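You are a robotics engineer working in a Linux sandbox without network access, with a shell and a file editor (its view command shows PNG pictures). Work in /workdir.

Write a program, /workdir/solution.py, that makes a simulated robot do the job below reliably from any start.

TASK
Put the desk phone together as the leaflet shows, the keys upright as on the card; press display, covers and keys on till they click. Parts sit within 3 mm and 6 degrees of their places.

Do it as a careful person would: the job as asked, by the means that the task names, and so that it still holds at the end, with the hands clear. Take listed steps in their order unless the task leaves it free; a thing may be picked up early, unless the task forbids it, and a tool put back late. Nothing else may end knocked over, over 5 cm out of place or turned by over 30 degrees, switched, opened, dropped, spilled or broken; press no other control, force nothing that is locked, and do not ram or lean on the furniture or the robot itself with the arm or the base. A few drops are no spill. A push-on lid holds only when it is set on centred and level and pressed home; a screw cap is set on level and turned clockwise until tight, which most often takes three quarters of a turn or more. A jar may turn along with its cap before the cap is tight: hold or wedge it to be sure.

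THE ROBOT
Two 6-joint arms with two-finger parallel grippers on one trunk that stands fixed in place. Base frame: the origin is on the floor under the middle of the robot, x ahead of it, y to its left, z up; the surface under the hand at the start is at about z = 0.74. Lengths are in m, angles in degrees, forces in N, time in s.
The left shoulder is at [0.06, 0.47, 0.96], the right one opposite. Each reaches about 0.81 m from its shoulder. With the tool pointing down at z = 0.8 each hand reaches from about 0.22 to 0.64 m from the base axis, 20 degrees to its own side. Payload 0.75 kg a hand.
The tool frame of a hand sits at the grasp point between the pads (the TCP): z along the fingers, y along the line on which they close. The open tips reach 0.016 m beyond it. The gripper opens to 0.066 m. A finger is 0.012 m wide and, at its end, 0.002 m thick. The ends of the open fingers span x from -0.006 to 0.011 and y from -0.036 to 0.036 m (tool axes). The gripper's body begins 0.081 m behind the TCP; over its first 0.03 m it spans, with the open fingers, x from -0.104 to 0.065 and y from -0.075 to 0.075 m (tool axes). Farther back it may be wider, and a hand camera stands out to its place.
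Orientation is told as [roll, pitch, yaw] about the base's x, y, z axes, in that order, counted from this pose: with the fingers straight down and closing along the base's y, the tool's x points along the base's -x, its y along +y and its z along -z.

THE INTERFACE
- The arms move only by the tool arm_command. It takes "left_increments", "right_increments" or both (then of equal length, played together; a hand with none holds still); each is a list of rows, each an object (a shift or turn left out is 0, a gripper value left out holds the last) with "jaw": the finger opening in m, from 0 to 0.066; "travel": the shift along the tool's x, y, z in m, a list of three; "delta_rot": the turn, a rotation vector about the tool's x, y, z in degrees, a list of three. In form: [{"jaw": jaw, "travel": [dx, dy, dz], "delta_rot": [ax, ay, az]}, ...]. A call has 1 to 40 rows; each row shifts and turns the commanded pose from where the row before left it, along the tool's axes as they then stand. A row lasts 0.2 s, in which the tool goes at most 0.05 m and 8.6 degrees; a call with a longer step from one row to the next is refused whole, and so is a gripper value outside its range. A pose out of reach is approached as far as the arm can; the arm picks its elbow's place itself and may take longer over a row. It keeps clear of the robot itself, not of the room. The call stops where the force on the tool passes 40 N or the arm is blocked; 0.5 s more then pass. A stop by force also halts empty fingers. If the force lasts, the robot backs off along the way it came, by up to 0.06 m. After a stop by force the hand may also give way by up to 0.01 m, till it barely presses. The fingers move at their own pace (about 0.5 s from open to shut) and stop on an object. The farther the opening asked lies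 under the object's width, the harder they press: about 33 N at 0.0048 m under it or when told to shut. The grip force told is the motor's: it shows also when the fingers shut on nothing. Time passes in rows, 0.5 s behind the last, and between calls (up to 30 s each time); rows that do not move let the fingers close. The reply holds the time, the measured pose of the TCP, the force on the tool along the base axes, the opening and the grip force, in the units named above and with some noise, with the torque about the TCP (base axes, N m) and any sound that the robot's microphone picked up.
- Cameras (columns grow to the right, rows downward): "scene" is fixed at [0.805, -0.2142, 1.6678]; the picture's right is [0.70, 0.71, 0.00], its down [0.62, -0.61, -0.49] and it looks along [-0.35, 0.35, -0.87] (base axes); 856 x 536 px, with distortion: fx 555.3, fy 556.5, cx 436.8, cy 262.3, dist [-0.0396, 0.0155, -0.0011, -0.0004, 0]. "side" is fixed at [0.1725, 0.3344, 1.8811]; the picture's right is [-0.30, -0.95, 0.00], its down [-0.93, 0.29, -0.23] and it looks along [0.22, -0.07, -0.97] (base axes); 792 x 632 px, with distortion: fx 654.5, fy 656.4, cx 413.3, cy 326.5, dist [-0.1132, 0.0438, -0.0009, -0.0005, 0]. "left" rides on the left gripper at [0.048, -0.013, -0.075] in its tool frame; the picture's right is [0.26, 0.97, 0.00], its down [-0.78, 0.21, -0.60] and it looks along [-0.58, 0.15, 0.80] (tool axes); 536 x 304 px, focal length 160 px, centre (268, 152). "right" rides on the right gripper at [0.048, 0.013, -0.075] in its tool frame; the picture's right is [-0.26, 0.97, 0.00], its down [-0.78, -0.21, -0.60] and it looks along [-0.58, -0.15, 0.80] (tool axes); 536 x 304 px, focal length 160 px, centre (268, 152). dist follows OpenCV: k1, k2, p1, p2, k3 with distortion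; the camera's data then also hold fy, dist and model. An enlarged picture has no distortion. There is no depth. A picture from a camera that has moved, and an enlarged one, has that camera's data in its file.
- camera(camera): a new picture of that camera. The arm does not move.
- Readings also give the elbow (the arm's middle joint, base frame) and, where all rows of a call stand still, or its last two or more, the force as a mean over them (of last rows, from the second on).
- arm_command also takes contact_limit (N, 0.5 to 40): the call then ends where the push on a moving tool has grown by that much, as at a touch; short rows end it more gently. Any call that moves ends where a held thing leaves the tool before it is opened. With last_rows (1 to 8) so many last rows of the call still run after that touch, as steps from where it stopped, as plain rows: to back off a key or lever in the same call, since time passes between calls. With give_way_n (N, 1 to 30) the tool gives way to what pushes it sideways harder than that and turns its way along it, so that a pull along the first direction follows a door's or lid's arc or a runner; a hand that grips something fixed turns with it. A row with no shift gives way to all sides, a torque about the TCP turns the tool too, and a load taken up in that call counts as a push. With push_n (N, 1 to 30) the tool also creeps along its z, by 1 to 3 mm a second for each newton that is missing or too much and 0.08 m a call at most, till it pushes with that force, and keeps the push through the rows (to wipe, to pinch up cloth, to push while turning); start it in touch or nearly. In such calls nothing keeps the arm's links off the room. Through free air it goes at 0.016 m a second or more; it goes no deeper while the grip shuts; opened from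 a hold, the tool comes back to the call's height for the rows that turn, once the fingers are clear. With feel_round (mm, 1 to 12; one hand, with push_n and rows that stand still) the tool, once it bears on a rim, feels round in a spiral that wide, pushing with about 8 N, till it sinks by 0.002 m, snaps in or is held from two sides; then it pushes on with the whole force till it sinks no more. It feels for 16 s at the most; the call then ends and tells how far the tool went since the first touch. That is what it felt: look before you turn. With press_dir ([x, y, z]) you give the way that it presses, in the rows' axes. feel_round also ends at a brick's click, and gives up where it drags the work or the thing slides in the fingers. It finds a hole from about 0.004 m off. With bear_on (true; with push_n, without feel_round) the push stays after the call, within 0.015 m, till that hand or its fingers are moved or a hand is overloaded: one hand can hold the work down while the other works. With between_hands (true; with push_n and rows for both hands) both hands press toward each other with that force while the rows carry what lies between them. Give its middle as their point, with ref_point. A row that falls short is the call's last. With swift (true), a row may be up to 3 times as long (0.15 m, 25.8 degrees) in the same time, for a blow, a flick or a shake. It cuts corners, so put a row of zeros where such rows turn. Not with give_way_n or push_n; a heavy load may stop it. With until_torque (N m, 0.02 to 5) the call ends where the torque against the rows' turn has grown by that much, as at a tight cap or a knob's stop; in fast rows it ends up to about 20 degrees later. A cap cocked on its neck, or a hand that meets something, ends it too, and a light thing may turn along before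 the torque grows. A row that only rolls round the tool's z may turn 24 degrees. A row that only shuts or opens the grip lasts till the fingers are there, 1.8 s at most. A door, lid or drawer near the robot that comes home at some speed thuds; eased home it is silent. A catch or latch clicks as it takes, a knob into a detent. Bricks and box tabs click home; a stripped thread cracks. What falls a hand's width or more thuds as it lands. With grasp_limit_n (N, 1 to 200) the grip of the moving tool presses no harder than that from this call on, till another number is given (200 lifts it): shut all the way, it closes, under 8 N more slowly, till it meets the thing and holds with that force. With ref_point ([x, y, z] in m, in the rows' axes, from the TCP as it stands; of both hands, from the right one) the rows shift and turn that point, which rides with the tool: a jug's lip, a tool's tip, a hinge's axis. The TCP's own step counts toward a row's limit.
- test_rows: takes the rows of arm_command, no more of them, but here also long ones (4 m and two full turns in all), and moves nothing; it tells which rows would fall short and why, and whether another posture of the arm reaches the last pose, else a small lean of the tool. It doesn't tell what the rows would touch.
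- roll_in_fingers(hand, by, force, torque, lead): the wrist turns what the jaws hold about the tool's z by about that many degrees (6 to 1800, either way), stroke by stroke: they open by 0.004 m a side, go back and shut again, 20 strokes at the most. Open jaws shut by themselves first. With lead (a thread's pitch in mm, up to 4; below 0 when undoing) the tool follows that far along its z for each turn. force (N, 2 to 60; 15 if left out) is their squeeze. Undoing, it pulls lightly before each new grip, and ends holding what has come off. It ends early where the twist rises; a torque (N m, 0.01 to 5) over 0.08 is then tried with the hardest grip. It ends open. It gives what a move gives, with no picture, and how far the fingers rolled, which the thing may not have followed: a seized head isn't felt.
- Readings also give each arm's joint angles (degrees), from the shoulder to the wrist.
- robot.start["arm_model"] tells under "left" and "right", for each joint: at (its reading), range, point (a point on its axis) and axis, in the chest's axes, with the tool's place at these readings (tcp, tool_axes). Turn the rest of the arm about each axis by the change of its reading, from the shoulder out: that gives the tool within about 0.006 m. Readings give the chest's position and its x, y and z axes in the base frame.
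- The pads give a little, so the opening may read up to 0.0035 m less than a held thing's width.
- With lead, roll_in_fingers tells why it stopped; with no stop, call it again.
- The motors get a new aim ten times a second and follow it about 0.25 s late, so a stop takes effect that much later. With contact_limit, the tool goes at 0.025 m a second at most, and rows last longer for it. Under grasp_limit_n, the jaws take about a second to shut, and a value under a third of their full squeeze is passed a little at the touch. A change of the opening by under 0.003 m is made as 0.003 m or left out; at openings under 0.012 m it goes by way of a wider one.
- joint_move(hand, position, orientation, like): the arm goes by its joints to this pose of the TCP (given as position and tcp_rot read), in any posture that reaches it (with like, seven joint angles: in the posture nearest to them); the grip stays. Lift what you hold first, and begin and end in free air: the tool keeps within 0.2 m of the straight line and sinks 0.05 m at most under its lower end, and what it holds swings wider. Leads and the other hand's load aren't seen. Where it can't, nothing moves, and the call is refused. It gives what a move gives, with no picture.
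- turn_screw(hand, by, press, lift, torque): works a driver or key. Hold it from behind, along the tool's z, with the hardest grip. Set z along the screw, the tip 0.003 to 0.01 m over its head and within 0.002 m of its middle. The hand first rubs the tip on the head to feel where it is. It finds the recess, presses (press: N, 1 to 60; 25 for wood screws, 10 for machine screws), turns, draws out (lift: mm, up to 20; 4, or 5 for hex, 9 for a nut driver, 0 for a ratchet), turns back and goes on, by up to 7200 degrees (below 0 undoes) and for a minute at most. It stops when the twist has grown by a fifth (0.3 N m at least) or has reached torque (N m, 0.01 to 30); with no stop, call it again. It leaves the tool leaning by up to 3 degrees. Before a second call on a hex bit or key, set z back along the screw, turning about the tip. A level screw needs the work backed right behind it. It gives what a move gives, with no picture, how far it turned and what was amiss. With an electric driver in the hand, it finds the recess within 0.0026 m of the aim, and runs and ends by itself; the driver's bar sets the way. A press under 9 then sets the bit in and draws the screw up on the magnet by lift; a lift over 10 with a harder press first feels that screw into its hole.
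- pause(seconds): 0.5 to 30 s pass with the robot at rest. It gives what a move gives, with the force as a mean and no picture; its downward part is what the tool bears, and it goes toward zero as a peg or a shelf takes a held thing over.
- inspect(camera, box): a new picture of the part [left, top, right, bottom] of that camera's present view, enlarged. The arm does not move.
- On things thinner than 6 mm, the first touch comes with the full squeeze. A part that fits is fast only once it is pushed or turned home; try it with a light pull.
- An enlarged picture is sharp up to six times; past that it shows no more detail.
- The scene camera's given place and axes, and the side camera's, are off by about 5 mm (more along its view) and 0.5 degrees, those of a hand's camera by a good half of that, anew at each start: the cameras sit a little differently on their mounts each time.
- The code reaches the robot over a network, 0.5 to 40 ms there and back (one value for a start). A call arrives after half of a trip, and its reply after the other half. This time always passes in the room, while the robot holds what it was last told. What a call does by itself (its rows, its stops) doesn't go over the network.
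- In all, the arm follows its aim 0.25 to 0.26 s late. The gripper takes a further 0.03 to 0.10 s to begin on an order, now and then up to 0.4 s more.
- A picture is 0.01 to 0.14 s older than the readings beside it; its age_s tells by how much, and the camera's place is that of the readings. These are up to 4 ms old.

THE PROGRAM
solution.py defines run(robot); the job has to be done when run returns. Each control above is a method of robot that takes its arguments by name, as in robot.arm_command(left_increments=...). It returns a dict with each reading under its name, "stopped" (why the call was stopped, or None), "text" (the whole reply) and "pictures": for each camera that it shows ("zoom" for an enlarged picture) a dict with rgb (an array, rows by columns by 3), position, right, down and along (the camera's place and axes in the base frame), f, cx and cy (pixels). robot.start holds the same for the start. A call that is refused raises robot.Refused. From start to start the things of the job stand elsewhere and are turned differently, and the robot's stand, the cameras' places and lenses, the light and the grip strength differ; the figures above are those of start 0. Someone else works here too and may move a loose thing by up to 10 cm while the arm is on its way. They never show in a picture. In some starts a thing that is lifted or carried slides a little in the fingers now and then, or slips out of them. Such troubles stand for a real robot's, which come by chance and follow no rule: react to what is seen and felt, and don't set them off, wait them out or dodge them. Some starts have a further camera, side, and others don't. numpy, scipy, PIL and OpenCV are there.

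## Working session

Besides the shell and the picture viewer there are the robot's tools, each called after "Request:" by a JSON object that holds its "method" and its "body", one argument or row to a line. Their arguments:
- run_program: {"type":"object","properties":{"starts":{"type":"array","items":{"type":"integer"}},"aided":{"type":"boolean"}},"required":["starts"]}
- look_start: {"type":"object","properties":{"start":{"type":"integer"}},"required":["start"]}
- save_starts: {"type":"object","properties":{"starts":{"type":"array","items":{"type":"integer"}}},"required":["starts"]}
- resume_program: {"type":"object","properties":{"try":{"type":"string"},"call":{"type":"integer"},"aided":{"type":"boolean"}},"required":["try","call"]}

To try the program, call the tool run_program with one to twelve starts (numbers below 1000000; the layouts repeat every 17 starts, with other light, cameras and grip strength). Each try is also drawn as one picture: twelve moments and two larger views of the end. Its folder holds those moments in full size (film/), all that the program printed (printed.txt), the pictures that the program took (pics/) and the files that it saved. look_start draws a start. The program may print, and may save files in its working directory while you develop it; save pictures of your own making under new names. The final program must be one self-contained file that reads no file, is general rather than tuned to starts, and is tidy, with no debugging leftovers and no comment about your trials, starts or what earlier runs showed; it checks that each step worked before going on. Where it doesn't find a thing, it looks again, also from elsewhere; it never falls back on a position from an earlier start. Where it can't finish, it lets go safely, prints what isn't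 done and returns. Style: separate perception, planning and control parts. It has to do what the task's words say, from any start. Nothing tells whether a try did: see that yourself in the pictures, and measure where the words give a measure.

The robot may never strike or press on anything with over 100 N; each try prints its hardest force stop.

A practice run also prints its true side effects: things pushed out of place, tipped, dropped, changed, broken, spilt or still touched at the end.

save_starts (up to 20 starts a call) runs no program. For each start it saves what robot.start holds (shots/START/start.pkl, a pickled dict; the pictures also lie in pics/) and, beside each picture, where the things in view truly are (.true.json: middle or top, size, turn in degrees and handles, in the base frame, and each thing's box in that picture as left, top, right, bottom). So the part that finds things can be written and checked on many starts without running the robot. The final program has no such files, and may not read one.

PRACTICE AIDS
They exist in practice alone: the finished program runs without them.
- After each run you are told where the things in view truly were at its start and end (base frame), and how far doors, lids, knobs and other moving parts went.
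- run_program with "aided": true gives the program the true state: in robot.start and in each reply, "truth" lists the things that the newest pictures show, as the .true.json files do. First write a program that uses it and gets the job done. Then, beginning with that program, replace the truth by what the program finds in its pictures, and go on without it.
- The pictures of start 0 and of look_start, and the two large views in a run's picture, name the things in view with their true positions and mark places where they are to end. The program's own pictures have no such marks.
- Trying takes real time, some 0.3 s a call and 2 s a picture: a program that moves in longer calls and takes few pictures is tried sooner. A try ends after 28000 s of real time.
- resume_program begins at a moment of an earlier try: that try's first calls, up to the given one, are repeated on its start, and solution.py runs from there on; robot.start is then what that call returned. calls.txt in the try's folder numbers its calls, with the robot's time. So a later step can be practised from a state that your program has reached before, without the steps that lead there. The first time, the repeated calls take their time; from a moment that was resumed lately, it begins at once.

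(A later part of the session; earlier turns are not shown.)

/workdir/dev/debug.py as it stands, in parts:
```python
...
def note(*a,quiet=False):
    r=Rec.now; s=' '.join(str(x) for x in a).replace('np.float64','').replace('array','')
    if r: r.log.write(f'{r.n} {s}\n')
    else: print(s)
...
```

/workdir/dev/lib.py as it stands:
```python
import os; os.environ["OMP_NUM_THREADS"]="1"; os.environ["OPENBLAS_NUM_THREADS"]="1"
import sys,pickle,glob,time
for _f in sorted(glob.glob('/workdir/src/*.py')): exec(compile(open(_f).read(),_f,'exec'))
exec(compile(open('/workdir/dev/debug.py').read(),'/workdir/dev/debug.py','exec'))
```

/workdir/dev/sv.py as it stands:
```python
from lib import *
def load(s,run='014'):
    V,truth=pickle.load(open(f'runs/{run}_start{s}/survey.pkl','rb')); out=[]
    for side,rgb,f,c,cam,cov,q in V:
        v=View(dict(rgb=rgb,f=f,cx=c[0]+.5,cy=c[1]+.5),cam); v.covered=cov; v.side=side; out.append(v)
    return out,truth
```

View /workdir/start0/pics/000_side.png

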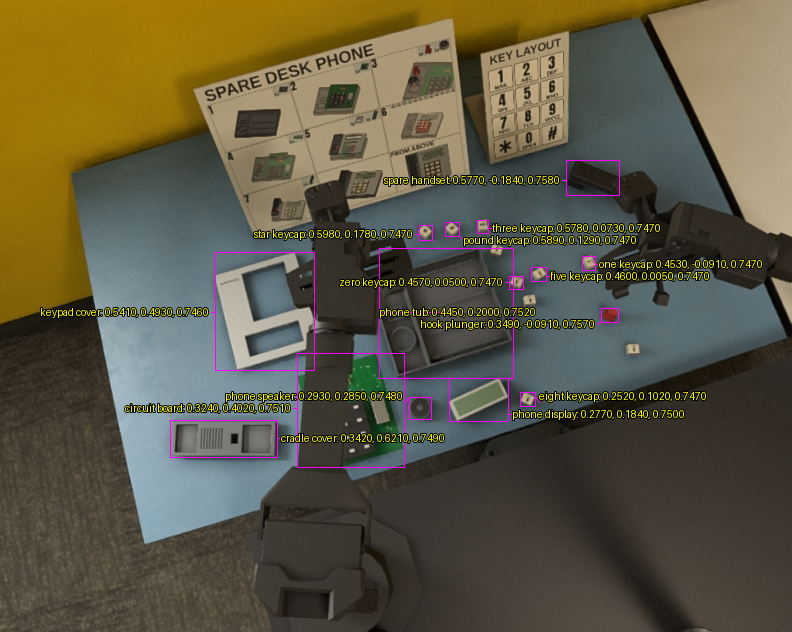

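```bash
cd /workdir; ls runs view shots | head -100; cat dev/t3.py dev/t4.py; grep -n "feel" -A3 runs/017_start1/log.txt | head -20 | cut -c1-300; python3 - <<'E'
import pickle
f=open('runs/017_start1/calls.pkl','rb')
while True:
    try: n,name,k,o=pickle.load(f)
    except EOFError: break
    if 'feel_round' in k: print(n,{a:b for a,b in o.items() if a not in('text',) and 'right' not in a and 'chest' not in a}); print(o['text'][:900])
E
```

```text
runs:
002_start13
003_start13
004_start13
004_start15
004_start2
004_start8
005_start13
005_start2
005_start4
005_start8
006_start13
006_start2
007_start13
007_start2
008_start13
008_start2
008_start8
009_start0
009_start13
010_start0
011_start0
011_start13
012_start0
013_start0
014_start11
014_start15
014_start3
014_start6
014_start7
015_start0
015_start3
015_start8
016_start0
016_start1
016_start14
017_start1

shots:
0
1
10
11
12
13
14
15
16
2
3
4
5
6
7
8
9

view:
circuit_board.jpg
cradle_cover.jpg
e13.jpg
e2.jpg
e4.jpg
e8.jpg
f.jpg
fit_circuit_board.jpg
fit_cradle.jpg
fit_cradle_cover.jpg
fit_hook_plunger.jpg
fit_keycap.jpg
fit_keypad_cover.jpg
fit_phone.jpg
fit_phone_display.jpg
fit_phone_speaker.jpg
fit_phone_tub.jpg
fit_spare_handset.jpg
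g.jpg
keypad_cover.jpg
leaf.jpg
phone_tub.jpg
rect.jpg
scenes0.jpg
scenes1.jpg
scenes2.jpg
scenes3.jpg
scenes4.jpg
sides.jpg
small.jpg
t.jpg
t.png
t2.jpg
from sv import *
import json
for s in range(17):
    tr={}
    for f in glob.glob(f'shots/{s}/pics/*.true.json'):
        for t in json.load(open(f))['things']: tr[t['name']]=t
    sc=Scene(); sc.far_edge=([-400,-50,-40,900],[630,630,720,720])
    for n,m in NM.items():
        if m in tr: sc.things[n]=Thing(KINDS[n if n in KINDS else 'key'],truthT(tr[m]),n,n=='tub')
    m=TableMap([]); x,y=m.places[...,0],m.places[...,1]; m.taken[:]=(x<230)|(x>np.interp(y,*sc.far_edge))|(y<-420)|(y>800); sc.map=m
    P=Planner(sc,{k:Hand(k) for k in('left','right')}); out=[]; t0=time.time()
    for n in ['board','speaker','plunger','display','cradle cover','keypad cover']+['key '+k for k in KEY_LAYOUT]+['handset']:
        if n not in sc.things:
            if n.startswith('key '): t=sc.things[n]=Thing(KINDS['key'],np.eye(4),n,True); t.frame=sc.seats(t)[0]
            else: out.append(n+' missing')
            continue
        t=sc.things[n]; txt=n.replace('key ','').replace(' cover','')[:4]+':'
        for i in range(3):
            p=P.plan(t)
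            if p.side is None: txt+='NONE'; t.frame=sc.seats(t)[0]; break
            txt+='%s%.0f/%.0f'%(p.side[0],np.arcsin(p.grasp.tool[2,0])/DEG,p.cost); t.frame=p.end
            if p.home: break
            txt+='>'
        t.fitted=True; out.append(txt)
    print(s,'%.0fs'%(time.time()-t0),' '.join(out),flush=True)
from sv import *
import json
def scene(s):
    tr={}
    for f in glob.glob(f'shots/{s}/pics/*.true.json'):
        for t in json.load(open(f))['things']: tr[t['name']]=t
    sc=Scene(); sc.far_edge=([-400,-50,-40,900],[760,760,760,760])
    for n,m in NM.items():
        if m in tr: sc.things[n]=Thing(KINDS[n if n in KINDS else 'key'],truthT(tr[m]),n,n=='tub')
    return sc
if __name__=='__main__':
  for s,n in((2,'handset'),(4,'handset'),(9,'handset'),(10,'handset'),(15,'handset'),(6,'key 1'),(7,'key 5'),(7,'key 0'),(8,'key 1'),(8,'plunger'),(10,'key *'),(12,'key 3'),(7,'board'),(15,'cradle cover')):
    sc=scene(s); t=sc.things[n]; H={k:Hand(k) for k in('left','right')}; out=[]
    for what,fr in(('pick',same_ways(t.kind,t.frame)),('seat',sc.seats(t) if n[:3]!='key' else [])):
        for side,h in H.items():
            if not fr: continue
            span=lambda T:norm(T[:3,3]-199.7*T[:3,2]-h.kinematics.shoulder)
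            b=min(((span(f@g.tool),np.arcsin(g.tool[2,0])/DEG,f@g.tool) for f in fr for g in grasps_for(t.kind)),key=lambda x:x[0])
            d=fr[0][:2,3]-h.kinematics.shoulder[:2]
            out.append('%s %s dist %.0f span %.0f room %.0f rel %.0f|'%(what,side[0],norm(d),b[0],h.room(b[2])/DEG,wrap(2*(yaw_of(fr[0])-np.arctan2(d[1],d[0])))/2/DEG))
    print(s,n,t.frame[:2,3],*out)
91:272 TRIAL feel outlook [-87.9 -81.4 44.2|0.6 -0.0 -0.8] err [1.5 1.5 0.0|0.0 -0.0 0.5]
92-275   in 0.34 [1.8 2.6 15.0|0.5 -0.4 0.5]
93-276   ! stopped in row 2 (left hand): it sank and bears again, or is held from two sides; the commanded pose is now the measured one
94:276   feel 
95-stopped in row 2 (left hand): it sank and bears again, or is held from two sides; the commanded pose is now the measured one [-5.4 -0.2 0.2|-0.3 0.1 0.5]
96-276   end [-5.4 -0.2 0.2|-0.3 0.1 0.5]
97-277 held board 0.76 [0.3 -0.0 0.2|0.1 -0.4 0.1]
98:277   RESULT feel [-5.2 -0.2 0.4|-0.2 -0.2 0.6] TRUE [29.  -0.5] yaw 0 tilt 0 z [ 9. 32.]
99-283 held board 0.79 [-0.2 0.2 -0.3|0.4 0.1 -0.2]
100-283 phone 0.78 177 [1.0 4.4 0.0|0.0 0.1 0.7]
101:283 TRIAL feel outlook [-85.5 -81.0 44.4|0.6 0.0 -0.9] err [1.5 1.5 0.0|0.0 0.0 0.5]
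102-288   in 0.40 [2.0 1.3 15.2|0.2 -0.3 0.5]
103-289   ! stopped in row 2 (left hand): it sank and bears again, or is held from two sides; the commanded pose is now the measured one
104:289   feel 
105-stopped in row 2 (left hand): it sank and bears again, or is held from two sides; the commanded pose is now the measured one [-6.2 -1.4 -0.4|-0.3 -0.4 0.9]
106-289   end [-6.2 -1.4 -0.4|-0.3 -0.4 0.9]
107-290 held board 0.77 [0.4 0.4 1.1|-0.0 0.1 -0.3]
108:290   RESULT feel [-5.8 -1.0 0.7|-0.3 -0.3 0.6] TRUE [28.1  0.5] yaw 0 tilt 0 z [ 9. 32.]
276 {'stopped': 'stopped in row 2 (left hand): it sank and bears again, or is held from two sides; the commanded pose is now the measured one', 'time_s': 363.4, 'left_position': [0.4429, 0.1717, 0.7665], 'left_tcp_rot': [2.2, 6.4, 0.3], 'left_contact_force': [3.2, -1.5, 6.8], 'left_mean force': [-0.18, 0.49, 7.55], 'left_torque': [-0.13, 0.46, -0.04], 'left_finger_gap': 0.0214, 'left_finger_force': 31.7, 'left_joint angles': [37.0, 45.5, 0.0, 77.4, 2.4, 63.6, 35.9], 'left_elbow': [0.2639, 0.3159, 1.128], "left joints allow a turn about the tool's z of": [210.0, -140.0], 'the left tool went since the first touch': [-0.003, 0.007, -0.0153], 'stopped in row 2 (left hand)': 'it sank and bears again, or is held from two sides; the commanded pose is now the measured one'}
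time_s: 363.4
left_position: [0.4429, 0.1717, 0.7665]
left_tcp_rot: [2.2, 6.4, 0.3]
left_contact_force: [3.2, -1.5, 6.8]
left_mean force: [-0.18, 0.49, 7.55]
left_torque: [-0.13, 0.46, -0.04]
left_finger_gap: 0.0214
left_finger_force: 31.7
left_joint angles: [37.0, 45.5, 0.0, 77.4, 2.4, 63.6, 35.9]
left_elbow: [0.2639, 0.3159, 1.128]
right_position: [0.2573, -0.4074, 1.0012]
right_tcp_rot: [-2.6, -2.7, -1.0]
right_contact_force: [-0.9, 0.1, 0.1]
right_mean force: [0.03, 0.06, 0.06]
right_torque: [-0.03, 0.01, 0.0]
right_finger_gap: 0.066
right_finger_force: 0.1
right_joint angles: [20.9, -29.2, 0.0, 128.9, -3.5, 78.9, 22.6]
right_elbow: [-0.0282, -0.504, 1.2509]
left joints allow a turn about the tool's z of: [210.0, -140.0]
the left tool went since the first touch: [-0.003, 0.007, -0.0153]
chest position: [-0.0001, 0.0001, 0.9599]
chest axes: [[1.0, 0.0, 0.0002], [0.0, 1.0, 0.0], [-0.00
289 {'stopped': 'stopped in row 2 (left hand): it sank and bears again, or is held from two sides; the commanded pose is now the measured one', 'time_s': 388.3, 'left_position': [0.4437, 0.1768, 0.7659], 'left_tcp_rot': [1.9, 6.9, 1.5], 'left_contact_force': [1.0, -1.4, 5.3], 'left_mean force': [0.94, -0.52, 7.95], 'left_torque': [-0.17, 0.07, -0.05], 'left_finger_gap': 0.0214, 'left_finger_force': 32.4, 'left_joint angles': [36.3, 45.3, 0.0, 78.0, 3.0, 63.4, 36.1], 'left_elbow': [0.2661, 0.3188, 1.1292], "left joints allow a turn about the tool's z of": [210.0, -140.0], 'the left tool went since the first touch': [-0.0026, 0.0081, -0.0155], 'stopped in row 2 (left hand)': 'it sank and bears again, or is held from two sides; the commanded pose is now the measured one'}
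time_s: 388.3
left_position: [0.4437, 0.1768, 0.7659]
left_tcp_rot: [1.9, 6.9, 1.5]
left_contact_force: [1.0, -1.4, 5.3]
left_mean force: [0.94, -0.52, 7.95]
left_torque: [-0.17, 0.07, -0.05]
left_finger_gap: 0.0214
left_finger_force: 32.4
left_joint angles: [36.3, 45.3, 0.0, 78.0, 3.0, 63.4, 36.1]
left_elbow: [0.2661, 0.3188, 1.1292]
right_position: [0.2573, -0.4074, 1.0012]
right_tcp_rot: [-2.6, -2.7, -1.0]
right_contact_force: [0.0, 0.6, 0.2]
right_mean force: [0.08, -0.04, 0.0]
right_torque: [0.0, 0.01, 0.02]
right_finger_gap: 0.066
right_finger_force: 0.0
right_joint angles: [20.9, -29.2, 0.0, 128.9, -3.5, 78.9, 22.6]
right_elbow: [-0.0282, -0.504, 1.2509]
left joints allow a turn about the tool's z of: [210.0, -140.0]
the left tool went since the first touch: [-0.0026, 0.0081, -0.0155]
chest position: [-0.0001, 0.0001, 0.9599]
chest axes: [[1.0, 0.0, 0.0001], [0.0, 1.0, 0.0], [-0.0
```

```bash
cd /workdir; cat dev/sv.py; cat > dev/g1.py <<'E'
from lib import *
rows=[]
for s in (0,1,14):
    F=pickle.load(open(f'runs/016_start{s}/faces.pkl','rb')); print(len(F),F[0][0].shape,[round(float(f.max()),2) for f,_ in F])
    rows.append(np.hstack([np.pad(f,1,constant_values=.5) for f,_ in F]+[np.zeros((30,34))]*(12-len(F))))
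im=np.clip(255-np.vstack(rows)*330,0,255).astype(np.uint8); cv2.imwrite('view/t.png',cv2.resize(im,None,fx=3.5,fy=3.5,interpolation=cv2.INTER_CUBIC))
E
python3 dev/g1.py; grep "examine key" runs/016_start1/log.txt | cut -c1-150
```

```text
from lib import *
def load(s,run='014'):
    V,truth=pickle.load(open(f'runs/{run}_start{s}/survey.pkl','rb')); out=[]
    for side,rgb,f,c,cam,cov,q in V:
        v=View(dict(rgb=rgb,f=f,cx=c[0]+.5,cy=c[1]+.5),cam); v.covered=cov; v.side=side; out.append(v)
    return out,truth
12 (28, 32) [0.71, 0.73, 0.71, 0.76, 0.76, 0.77, 0.82, 0.75, 0.78, 0.79, 0.76, 0.74]
12 (28, 32) [0.73, 0.71, 0.7, 0.72, 0.71, 0.73, 0.73, 0.7, 0.79, 0.77, 0.71, 0.73]
12 (28, 32) [0.72, 0.74, 0.76, 0.73, 0.78, 0.76, 0.74, 0.79, 0.79, 0.77, 0.77, 0.72]
77 examine key [(0.38), (0.83), (0.84), (0.85)] [475. -45. 741.] pound keycap d [-3.4  1.2  1.2] yaw -180
79 examine key [(0.81), (0.81), (0.4), (0.81)] [357. -11. 740.] one keycap d [-2.5  0.6  0.4] yaw -178
81 examine key [(0.8), (0.81), (0.51), (0.8)] [308.  -1. 740.]
83 examine key [(0.83), (0.44), (0.83), (0.83)] [507.  -0. 740.]
85 examine key [(0.85), (0.85), (0.36), (0.85)] [387.  38. 740.] star keycap d [-2.4  1.5 -0.3] yaw 1
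88 examine key [(0.85), (0.85), (0.85), (0.85)] [420.  77. 741.] five keycap d [-1.6  2.2  0.8] yaw -0
92 examine key [(0.44), (0.83), (0.84), (0.84)] [353.  93. 741.]
94 examine key [(0.79), (0.79), (0.79), (0.78)] [247.  92. 741.] zero keycap d [-1.7  1.4  0.9] yaw 0
96 examine key [(0.77), (0.76), (0.39), (0.77)] [631. 137. 741.] eight keycap d [-1.3  3.5  0.5] yaw -1
100 examine key [(0.78), (0.78), (0.78), (0.48)] [576. 151. 741.]
102 examine key [(0.51), (0.79), (0.79), (0.8)] [256. 166. 741.] seven keycap d [-1.6  1.5  0.7] yaw 1
104 examine key [(0.84), (0.84), (0.84), (0.84)] [300. 221. 741.] three keycap d [-2.6  2.1  1.4] yaw -179
112 examine keypad cover [(0.81), (0.47)] [549. 495. 740.] keypad cover d [-3.3  2.8  0.2] yaw 1
```

View /workdir/view/t.png

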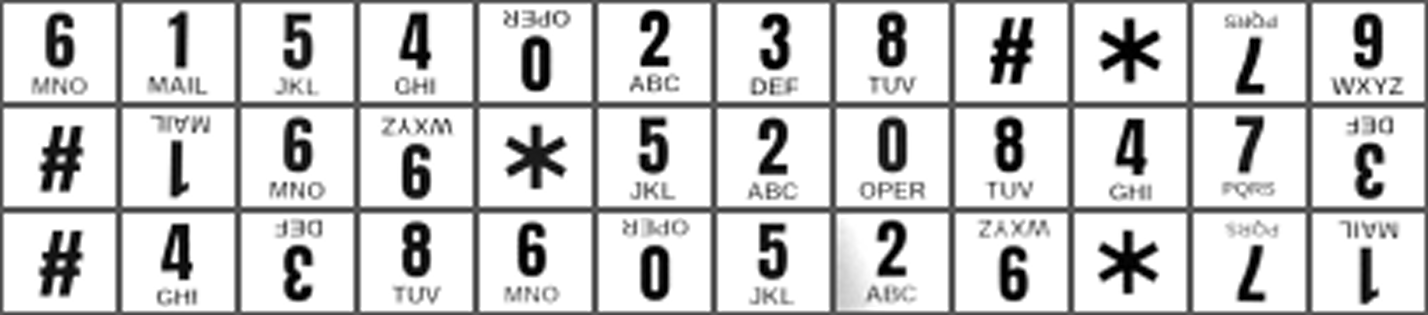

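```bash
cd /workdir; grep -hE "star|pound" runs/016_start{0,1,14}/log.txt | grep examine | cut -c1-150; cat > dev/g2.py <<'E'
from lib import *
L={0:'6 1 5 4 0u 2 3 8 # * 7u 9',1:'# 1u 6 9u * 5 2 0 8 4 7 3u',14:'# 4 3u 8 6 0u 5 2 9u * 7u 1u'}
D={k:[] for k in KEY_LAYOUT}
for s in L:
    for (f,_),l in zip(pickle.load(open(f'runs/016_start{s}/faces.pkl','rb')),L[s].split()):
        D[l[0]].append(f[::-1,::-1] if l[1:] else f)
        if l in '*#':
            g=np.maximum(f-.3,0); y,x=np.mgrid[:28,:32]; print(s,l,'centroid mm %.2f %.2f'%(((g*x).sum()/g.sum()-15.5)/2,(13.5-(g*y).sum()/g.sum())/2))
for W,H,x0,x1 in((32,28,0,32),(16,14,0,32),(16,19,4,28),(18,21,4,28)):
    small=lambda f:cv2.resize(f[:,x0:x1].astype(np.float32),(W,H),interpolation=cv2.INTER_AREA)
    worst=[]
    for k in D:
        for i in range(3):
            T={j:np.round(small(np.mean([f for n,f in enumerate(D[j]) if n!=i],0))/.75*9)/9 for j in D}
            p=cv2.resize(np.pad(D[k][i],4,mode='edge')[:,x0:x1+8],None,fx=1,fy=1)
            def sc(t,p): return max(np.corrcoef(small(np.pad(p,2,mode='edge')[dy:dy+28,dx:dx+32]).ravel(),t.ravel())[0,1] for dx in(1,2,3) for dy in(1,2,3))
            S={(j,u):sc(T[j],D[k][i][::u,::u]) for j in D for u in(1,-1)}
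            o=max((v,j) for j,v in S.items() if j!=(k,1) and not(k in'*#' and j[0]==k))
            worst.append((round(S[k,1]-o[0],3),round(S[k,1],2),k,o[1]))
    print(W,H,sorted(worst)[:5])
pickle.dump(D,open('dev/glyphs.pkl','wb'))
E
python3 dev/g2.py | sed 's/np.float64//g'
```

```text
96 examine key [(0.83), (0.82), (0.47), (0.83)] [584. 126. 740.] pound keycap d [-4.7 -2.8  0.3] yaw 180
98 examine key [(0.81), (0.8), (0.48), (0.81)] [594. 175. 740.] star keycap d [-3.9 -3.1  0.3] yaw 180
77 examine key [(0.38), (0.83), (0.84), (0.85)] [475. -45. 741.] pound keycap d [-3.4  1.2  1.2] yaw -180
85 examine key [(0.85), (0.85), (0.36), (0.85)] [387.  38. 740.] star keycap d [-2.4  1.5 -0.3] yaw 1
75 examine key [(0.57), (0.84), (0.84), (0.84)] [457. -72. 740.] pound keycap d [ 1.4  1.  -0.2] yaw -180
102 examine key [(0.82), (0.82), (0.81), (0.81)] [666. 294. 742.] star keycap d [ 3.9 -0.2  1.5] yaw 179
0 # centroid mm 0.06 0.20
0 * centroid mm -0.08 0.32
1 # centroid mm 0.30 -0.16
1 * centroid mm 0.08 0.09
14 # centroid mm 0.22 -0.09
14 * centroid mm -0.32 0.05
32 28 [((0.016), (0.9), '9', ('8', 1)), ((0.02), (0.94), '8', ('6', 1)), ((0.04), (0.93), '6', ('0', 1)), ((0.04), (0.94), '6', ('8', 1)), ((0.05), (0.96), '8', ('6', 1))]
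16 14 [((0.005), (0.96), '8', ('6', 1)), ((0.018), (0.94), '9', ('8', 1)), ((0.024), (0.96), '6', ('0', 1)), ((0.024), (0.97), '0', ('8', 1)), ((0.031), (0.97), '6', ('8', 1))]
16 19 [((0.021), (0.93), '9', ('8', 1)), ((0.026), (0.96), '8', ('6', 1)), ((0.035), (0.96), '0', ('8', 1)), ((0.037), (0.96), '6', ('0', 1)), ((0.045), (0.97), '6', ('8', 1))]
18 21 [((0.011), (0.92), '9', ('8', 1)), ((0.013), (0.95), '8', ('6', 1)), ((0.034), (0.95), '6', ('0', 1)), ((0.035), (0.96), '6', ('8', 1)), ((0.041), (0.97), '8', ('6', 1))]
```

```bash
cd /workdir; cat > dev/g3.py <<'E'
from lib import *
D=pickle.load(open('dev/glyphs.pkl','rb'))
up=lambda f:cv2.resize(np.pad(f,((1,1),(0,0))).astype(np.float32),None,fx=3,fy=3,interpolation=cv2.INTER_CUBIC)  # 90 x 96 at 6 px/mm
def mean(fs):
    fs=[up(f) for f in fs]; ref=fs[0][5:85,12:84]; sh=[np.array(cv2.minMaxLoc(cv2.matchTemplate(f,ref,cv2.TM_CCOEFF_NORMED))[3]) for f in fs]
    c=np.round(np.mean(sh,0)).astype(int)-(12,5); out=[]
    for f,s in zip(fs,sh): x,y=s-c; g=np.pad(f,8)[y+8:y+88,x+8:x+80]; out.append(g/np.percentile(g,98))
    return np.clip(np.round(9*cv2.resize(np.median(out,0) if len(out)>2 else np.min(out,0),(18,20),interpolation=cv2.INTER_AREA)),0,9)
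worst=[]
for i in range(3):
    T={j:cv2.resize(mean([f for n,f in enumerate(D[j]) if n!=i]).astype(np.float32),None,fx=4,fy=4,interpolation=cv2.INTER_CUBIC) for j in D}
    for k in D:
        f=cv2.GaussianBlur(up(D[k][i]),(0,0),1.2)
        S={(j,u):cv2.matchTemplate(f[::u,6:90][:,::u].copy(),T[j],cv2.TM_CCOEFF_NORMED).max() for j in D for u in(1,-1)}
        o=max((v,j) for j,v in S.items() if j!=(k,1) and not(k in'*#' and j[0]==k)); worst.append((round(float(S[k,1]-o[0]),3),round(float(S[k,1]),2),k,o[1]))
print(sorted(worst)[:8])
T={j:mean(D[j]) for j in D}
for j in '*#': T[j]=np.round((T[j]+T[j][::-1,::-1])/2)
txt=''
for bank in (KEY_LAYOUT[:6],KEY_LAYOUT[6:]):
    for r in range(20): txt+=' '.join(''.join('.123456789'[int(v)] for v in T[j][r]) for j in bank)+'\n'
open('dev/glyphs.txt','w').write(txt); print(txt[:114*20])
E
python3 dev/g3.py
```

```text
[(0.045, 0.98, '6', ('8', 1)), (0.05, 0.99, '8', ('6', 1)), (0.051, 0.99, '6', ('8', 1)), (0.052, 0.98, '6', ('8', 1)), (0.054, 0.99, '8', ('6', 1)), (0.061, 0.99, '8', ('0', 1)), (0.065, 0.99, '0', ('8', 1)), (0.066, 0.98, '0', ('8', 1))]
.................. .................. .................. .................. .................. ..................
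........1651...... ......15764....... .......3552....... ........2221...... ......333332...... .......3442.......
.......37971...... ......698994...... ......599984...... .......29995...... .....1899995...... ......489983......
......179971...... .....1884597...... .....1895696...... .......58895...... .....1785553...... .....1795596......
......125971...... .....29813971..... .....16613971..... .......77795...... .....18821........ .....1881275......
........5971...... .....2661497...... ........1696...... ......185695...... .....1886761...... .....28811........
........5971...... ........1794...... ........5983...... ......393595...... .....1797894...... .....2886762......
........596....... ........4971...... ........4883...... ......582695...... ......661496...... .....2898896......
........596....... .......2883....... ......1..5961..... .....1771695...... .........397...... .....2882597......
........596....... ......1794........ .....27713971..... .....286.695...... .....1661397...... .....28814971.....
........596....... ......5961........ .....28813971..... .....39888982..... .....2981397...... .....1882497......
........596....... .....1898776...... .....1886795...... .....26668982..... .....2885695...... .....1797895......
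........596....... .....2888887...... ......589972...... .........695...... ......699982...... ......389961......
........232....... ......222221...... .......3431....... .........464...... ......13552....... .......1221.......
.................. ........1...1..... .................. .................. .................. ..................
..15.42.42.322.... ....22.3221222.... ...13211321222.... .....11.1..11..... .....211.111...... ...31122111132....
..24243134.423.... ...134.43323.1.... ...13142421421.... ....1322221331.... .....3233122...... ..1423343213.22...
..234223442423.... ...24423233311.... ...13.42421432.... ....23.2333431.... .....3244122...... ..1233231424.22...
..12212212222431.. ...21.22221222.... ...1432232121..... ....1323321331.... ....3322132421.... ...12112.31232....
.................. .................. .........1........ .....11....1...... ...........11..... ..................
```

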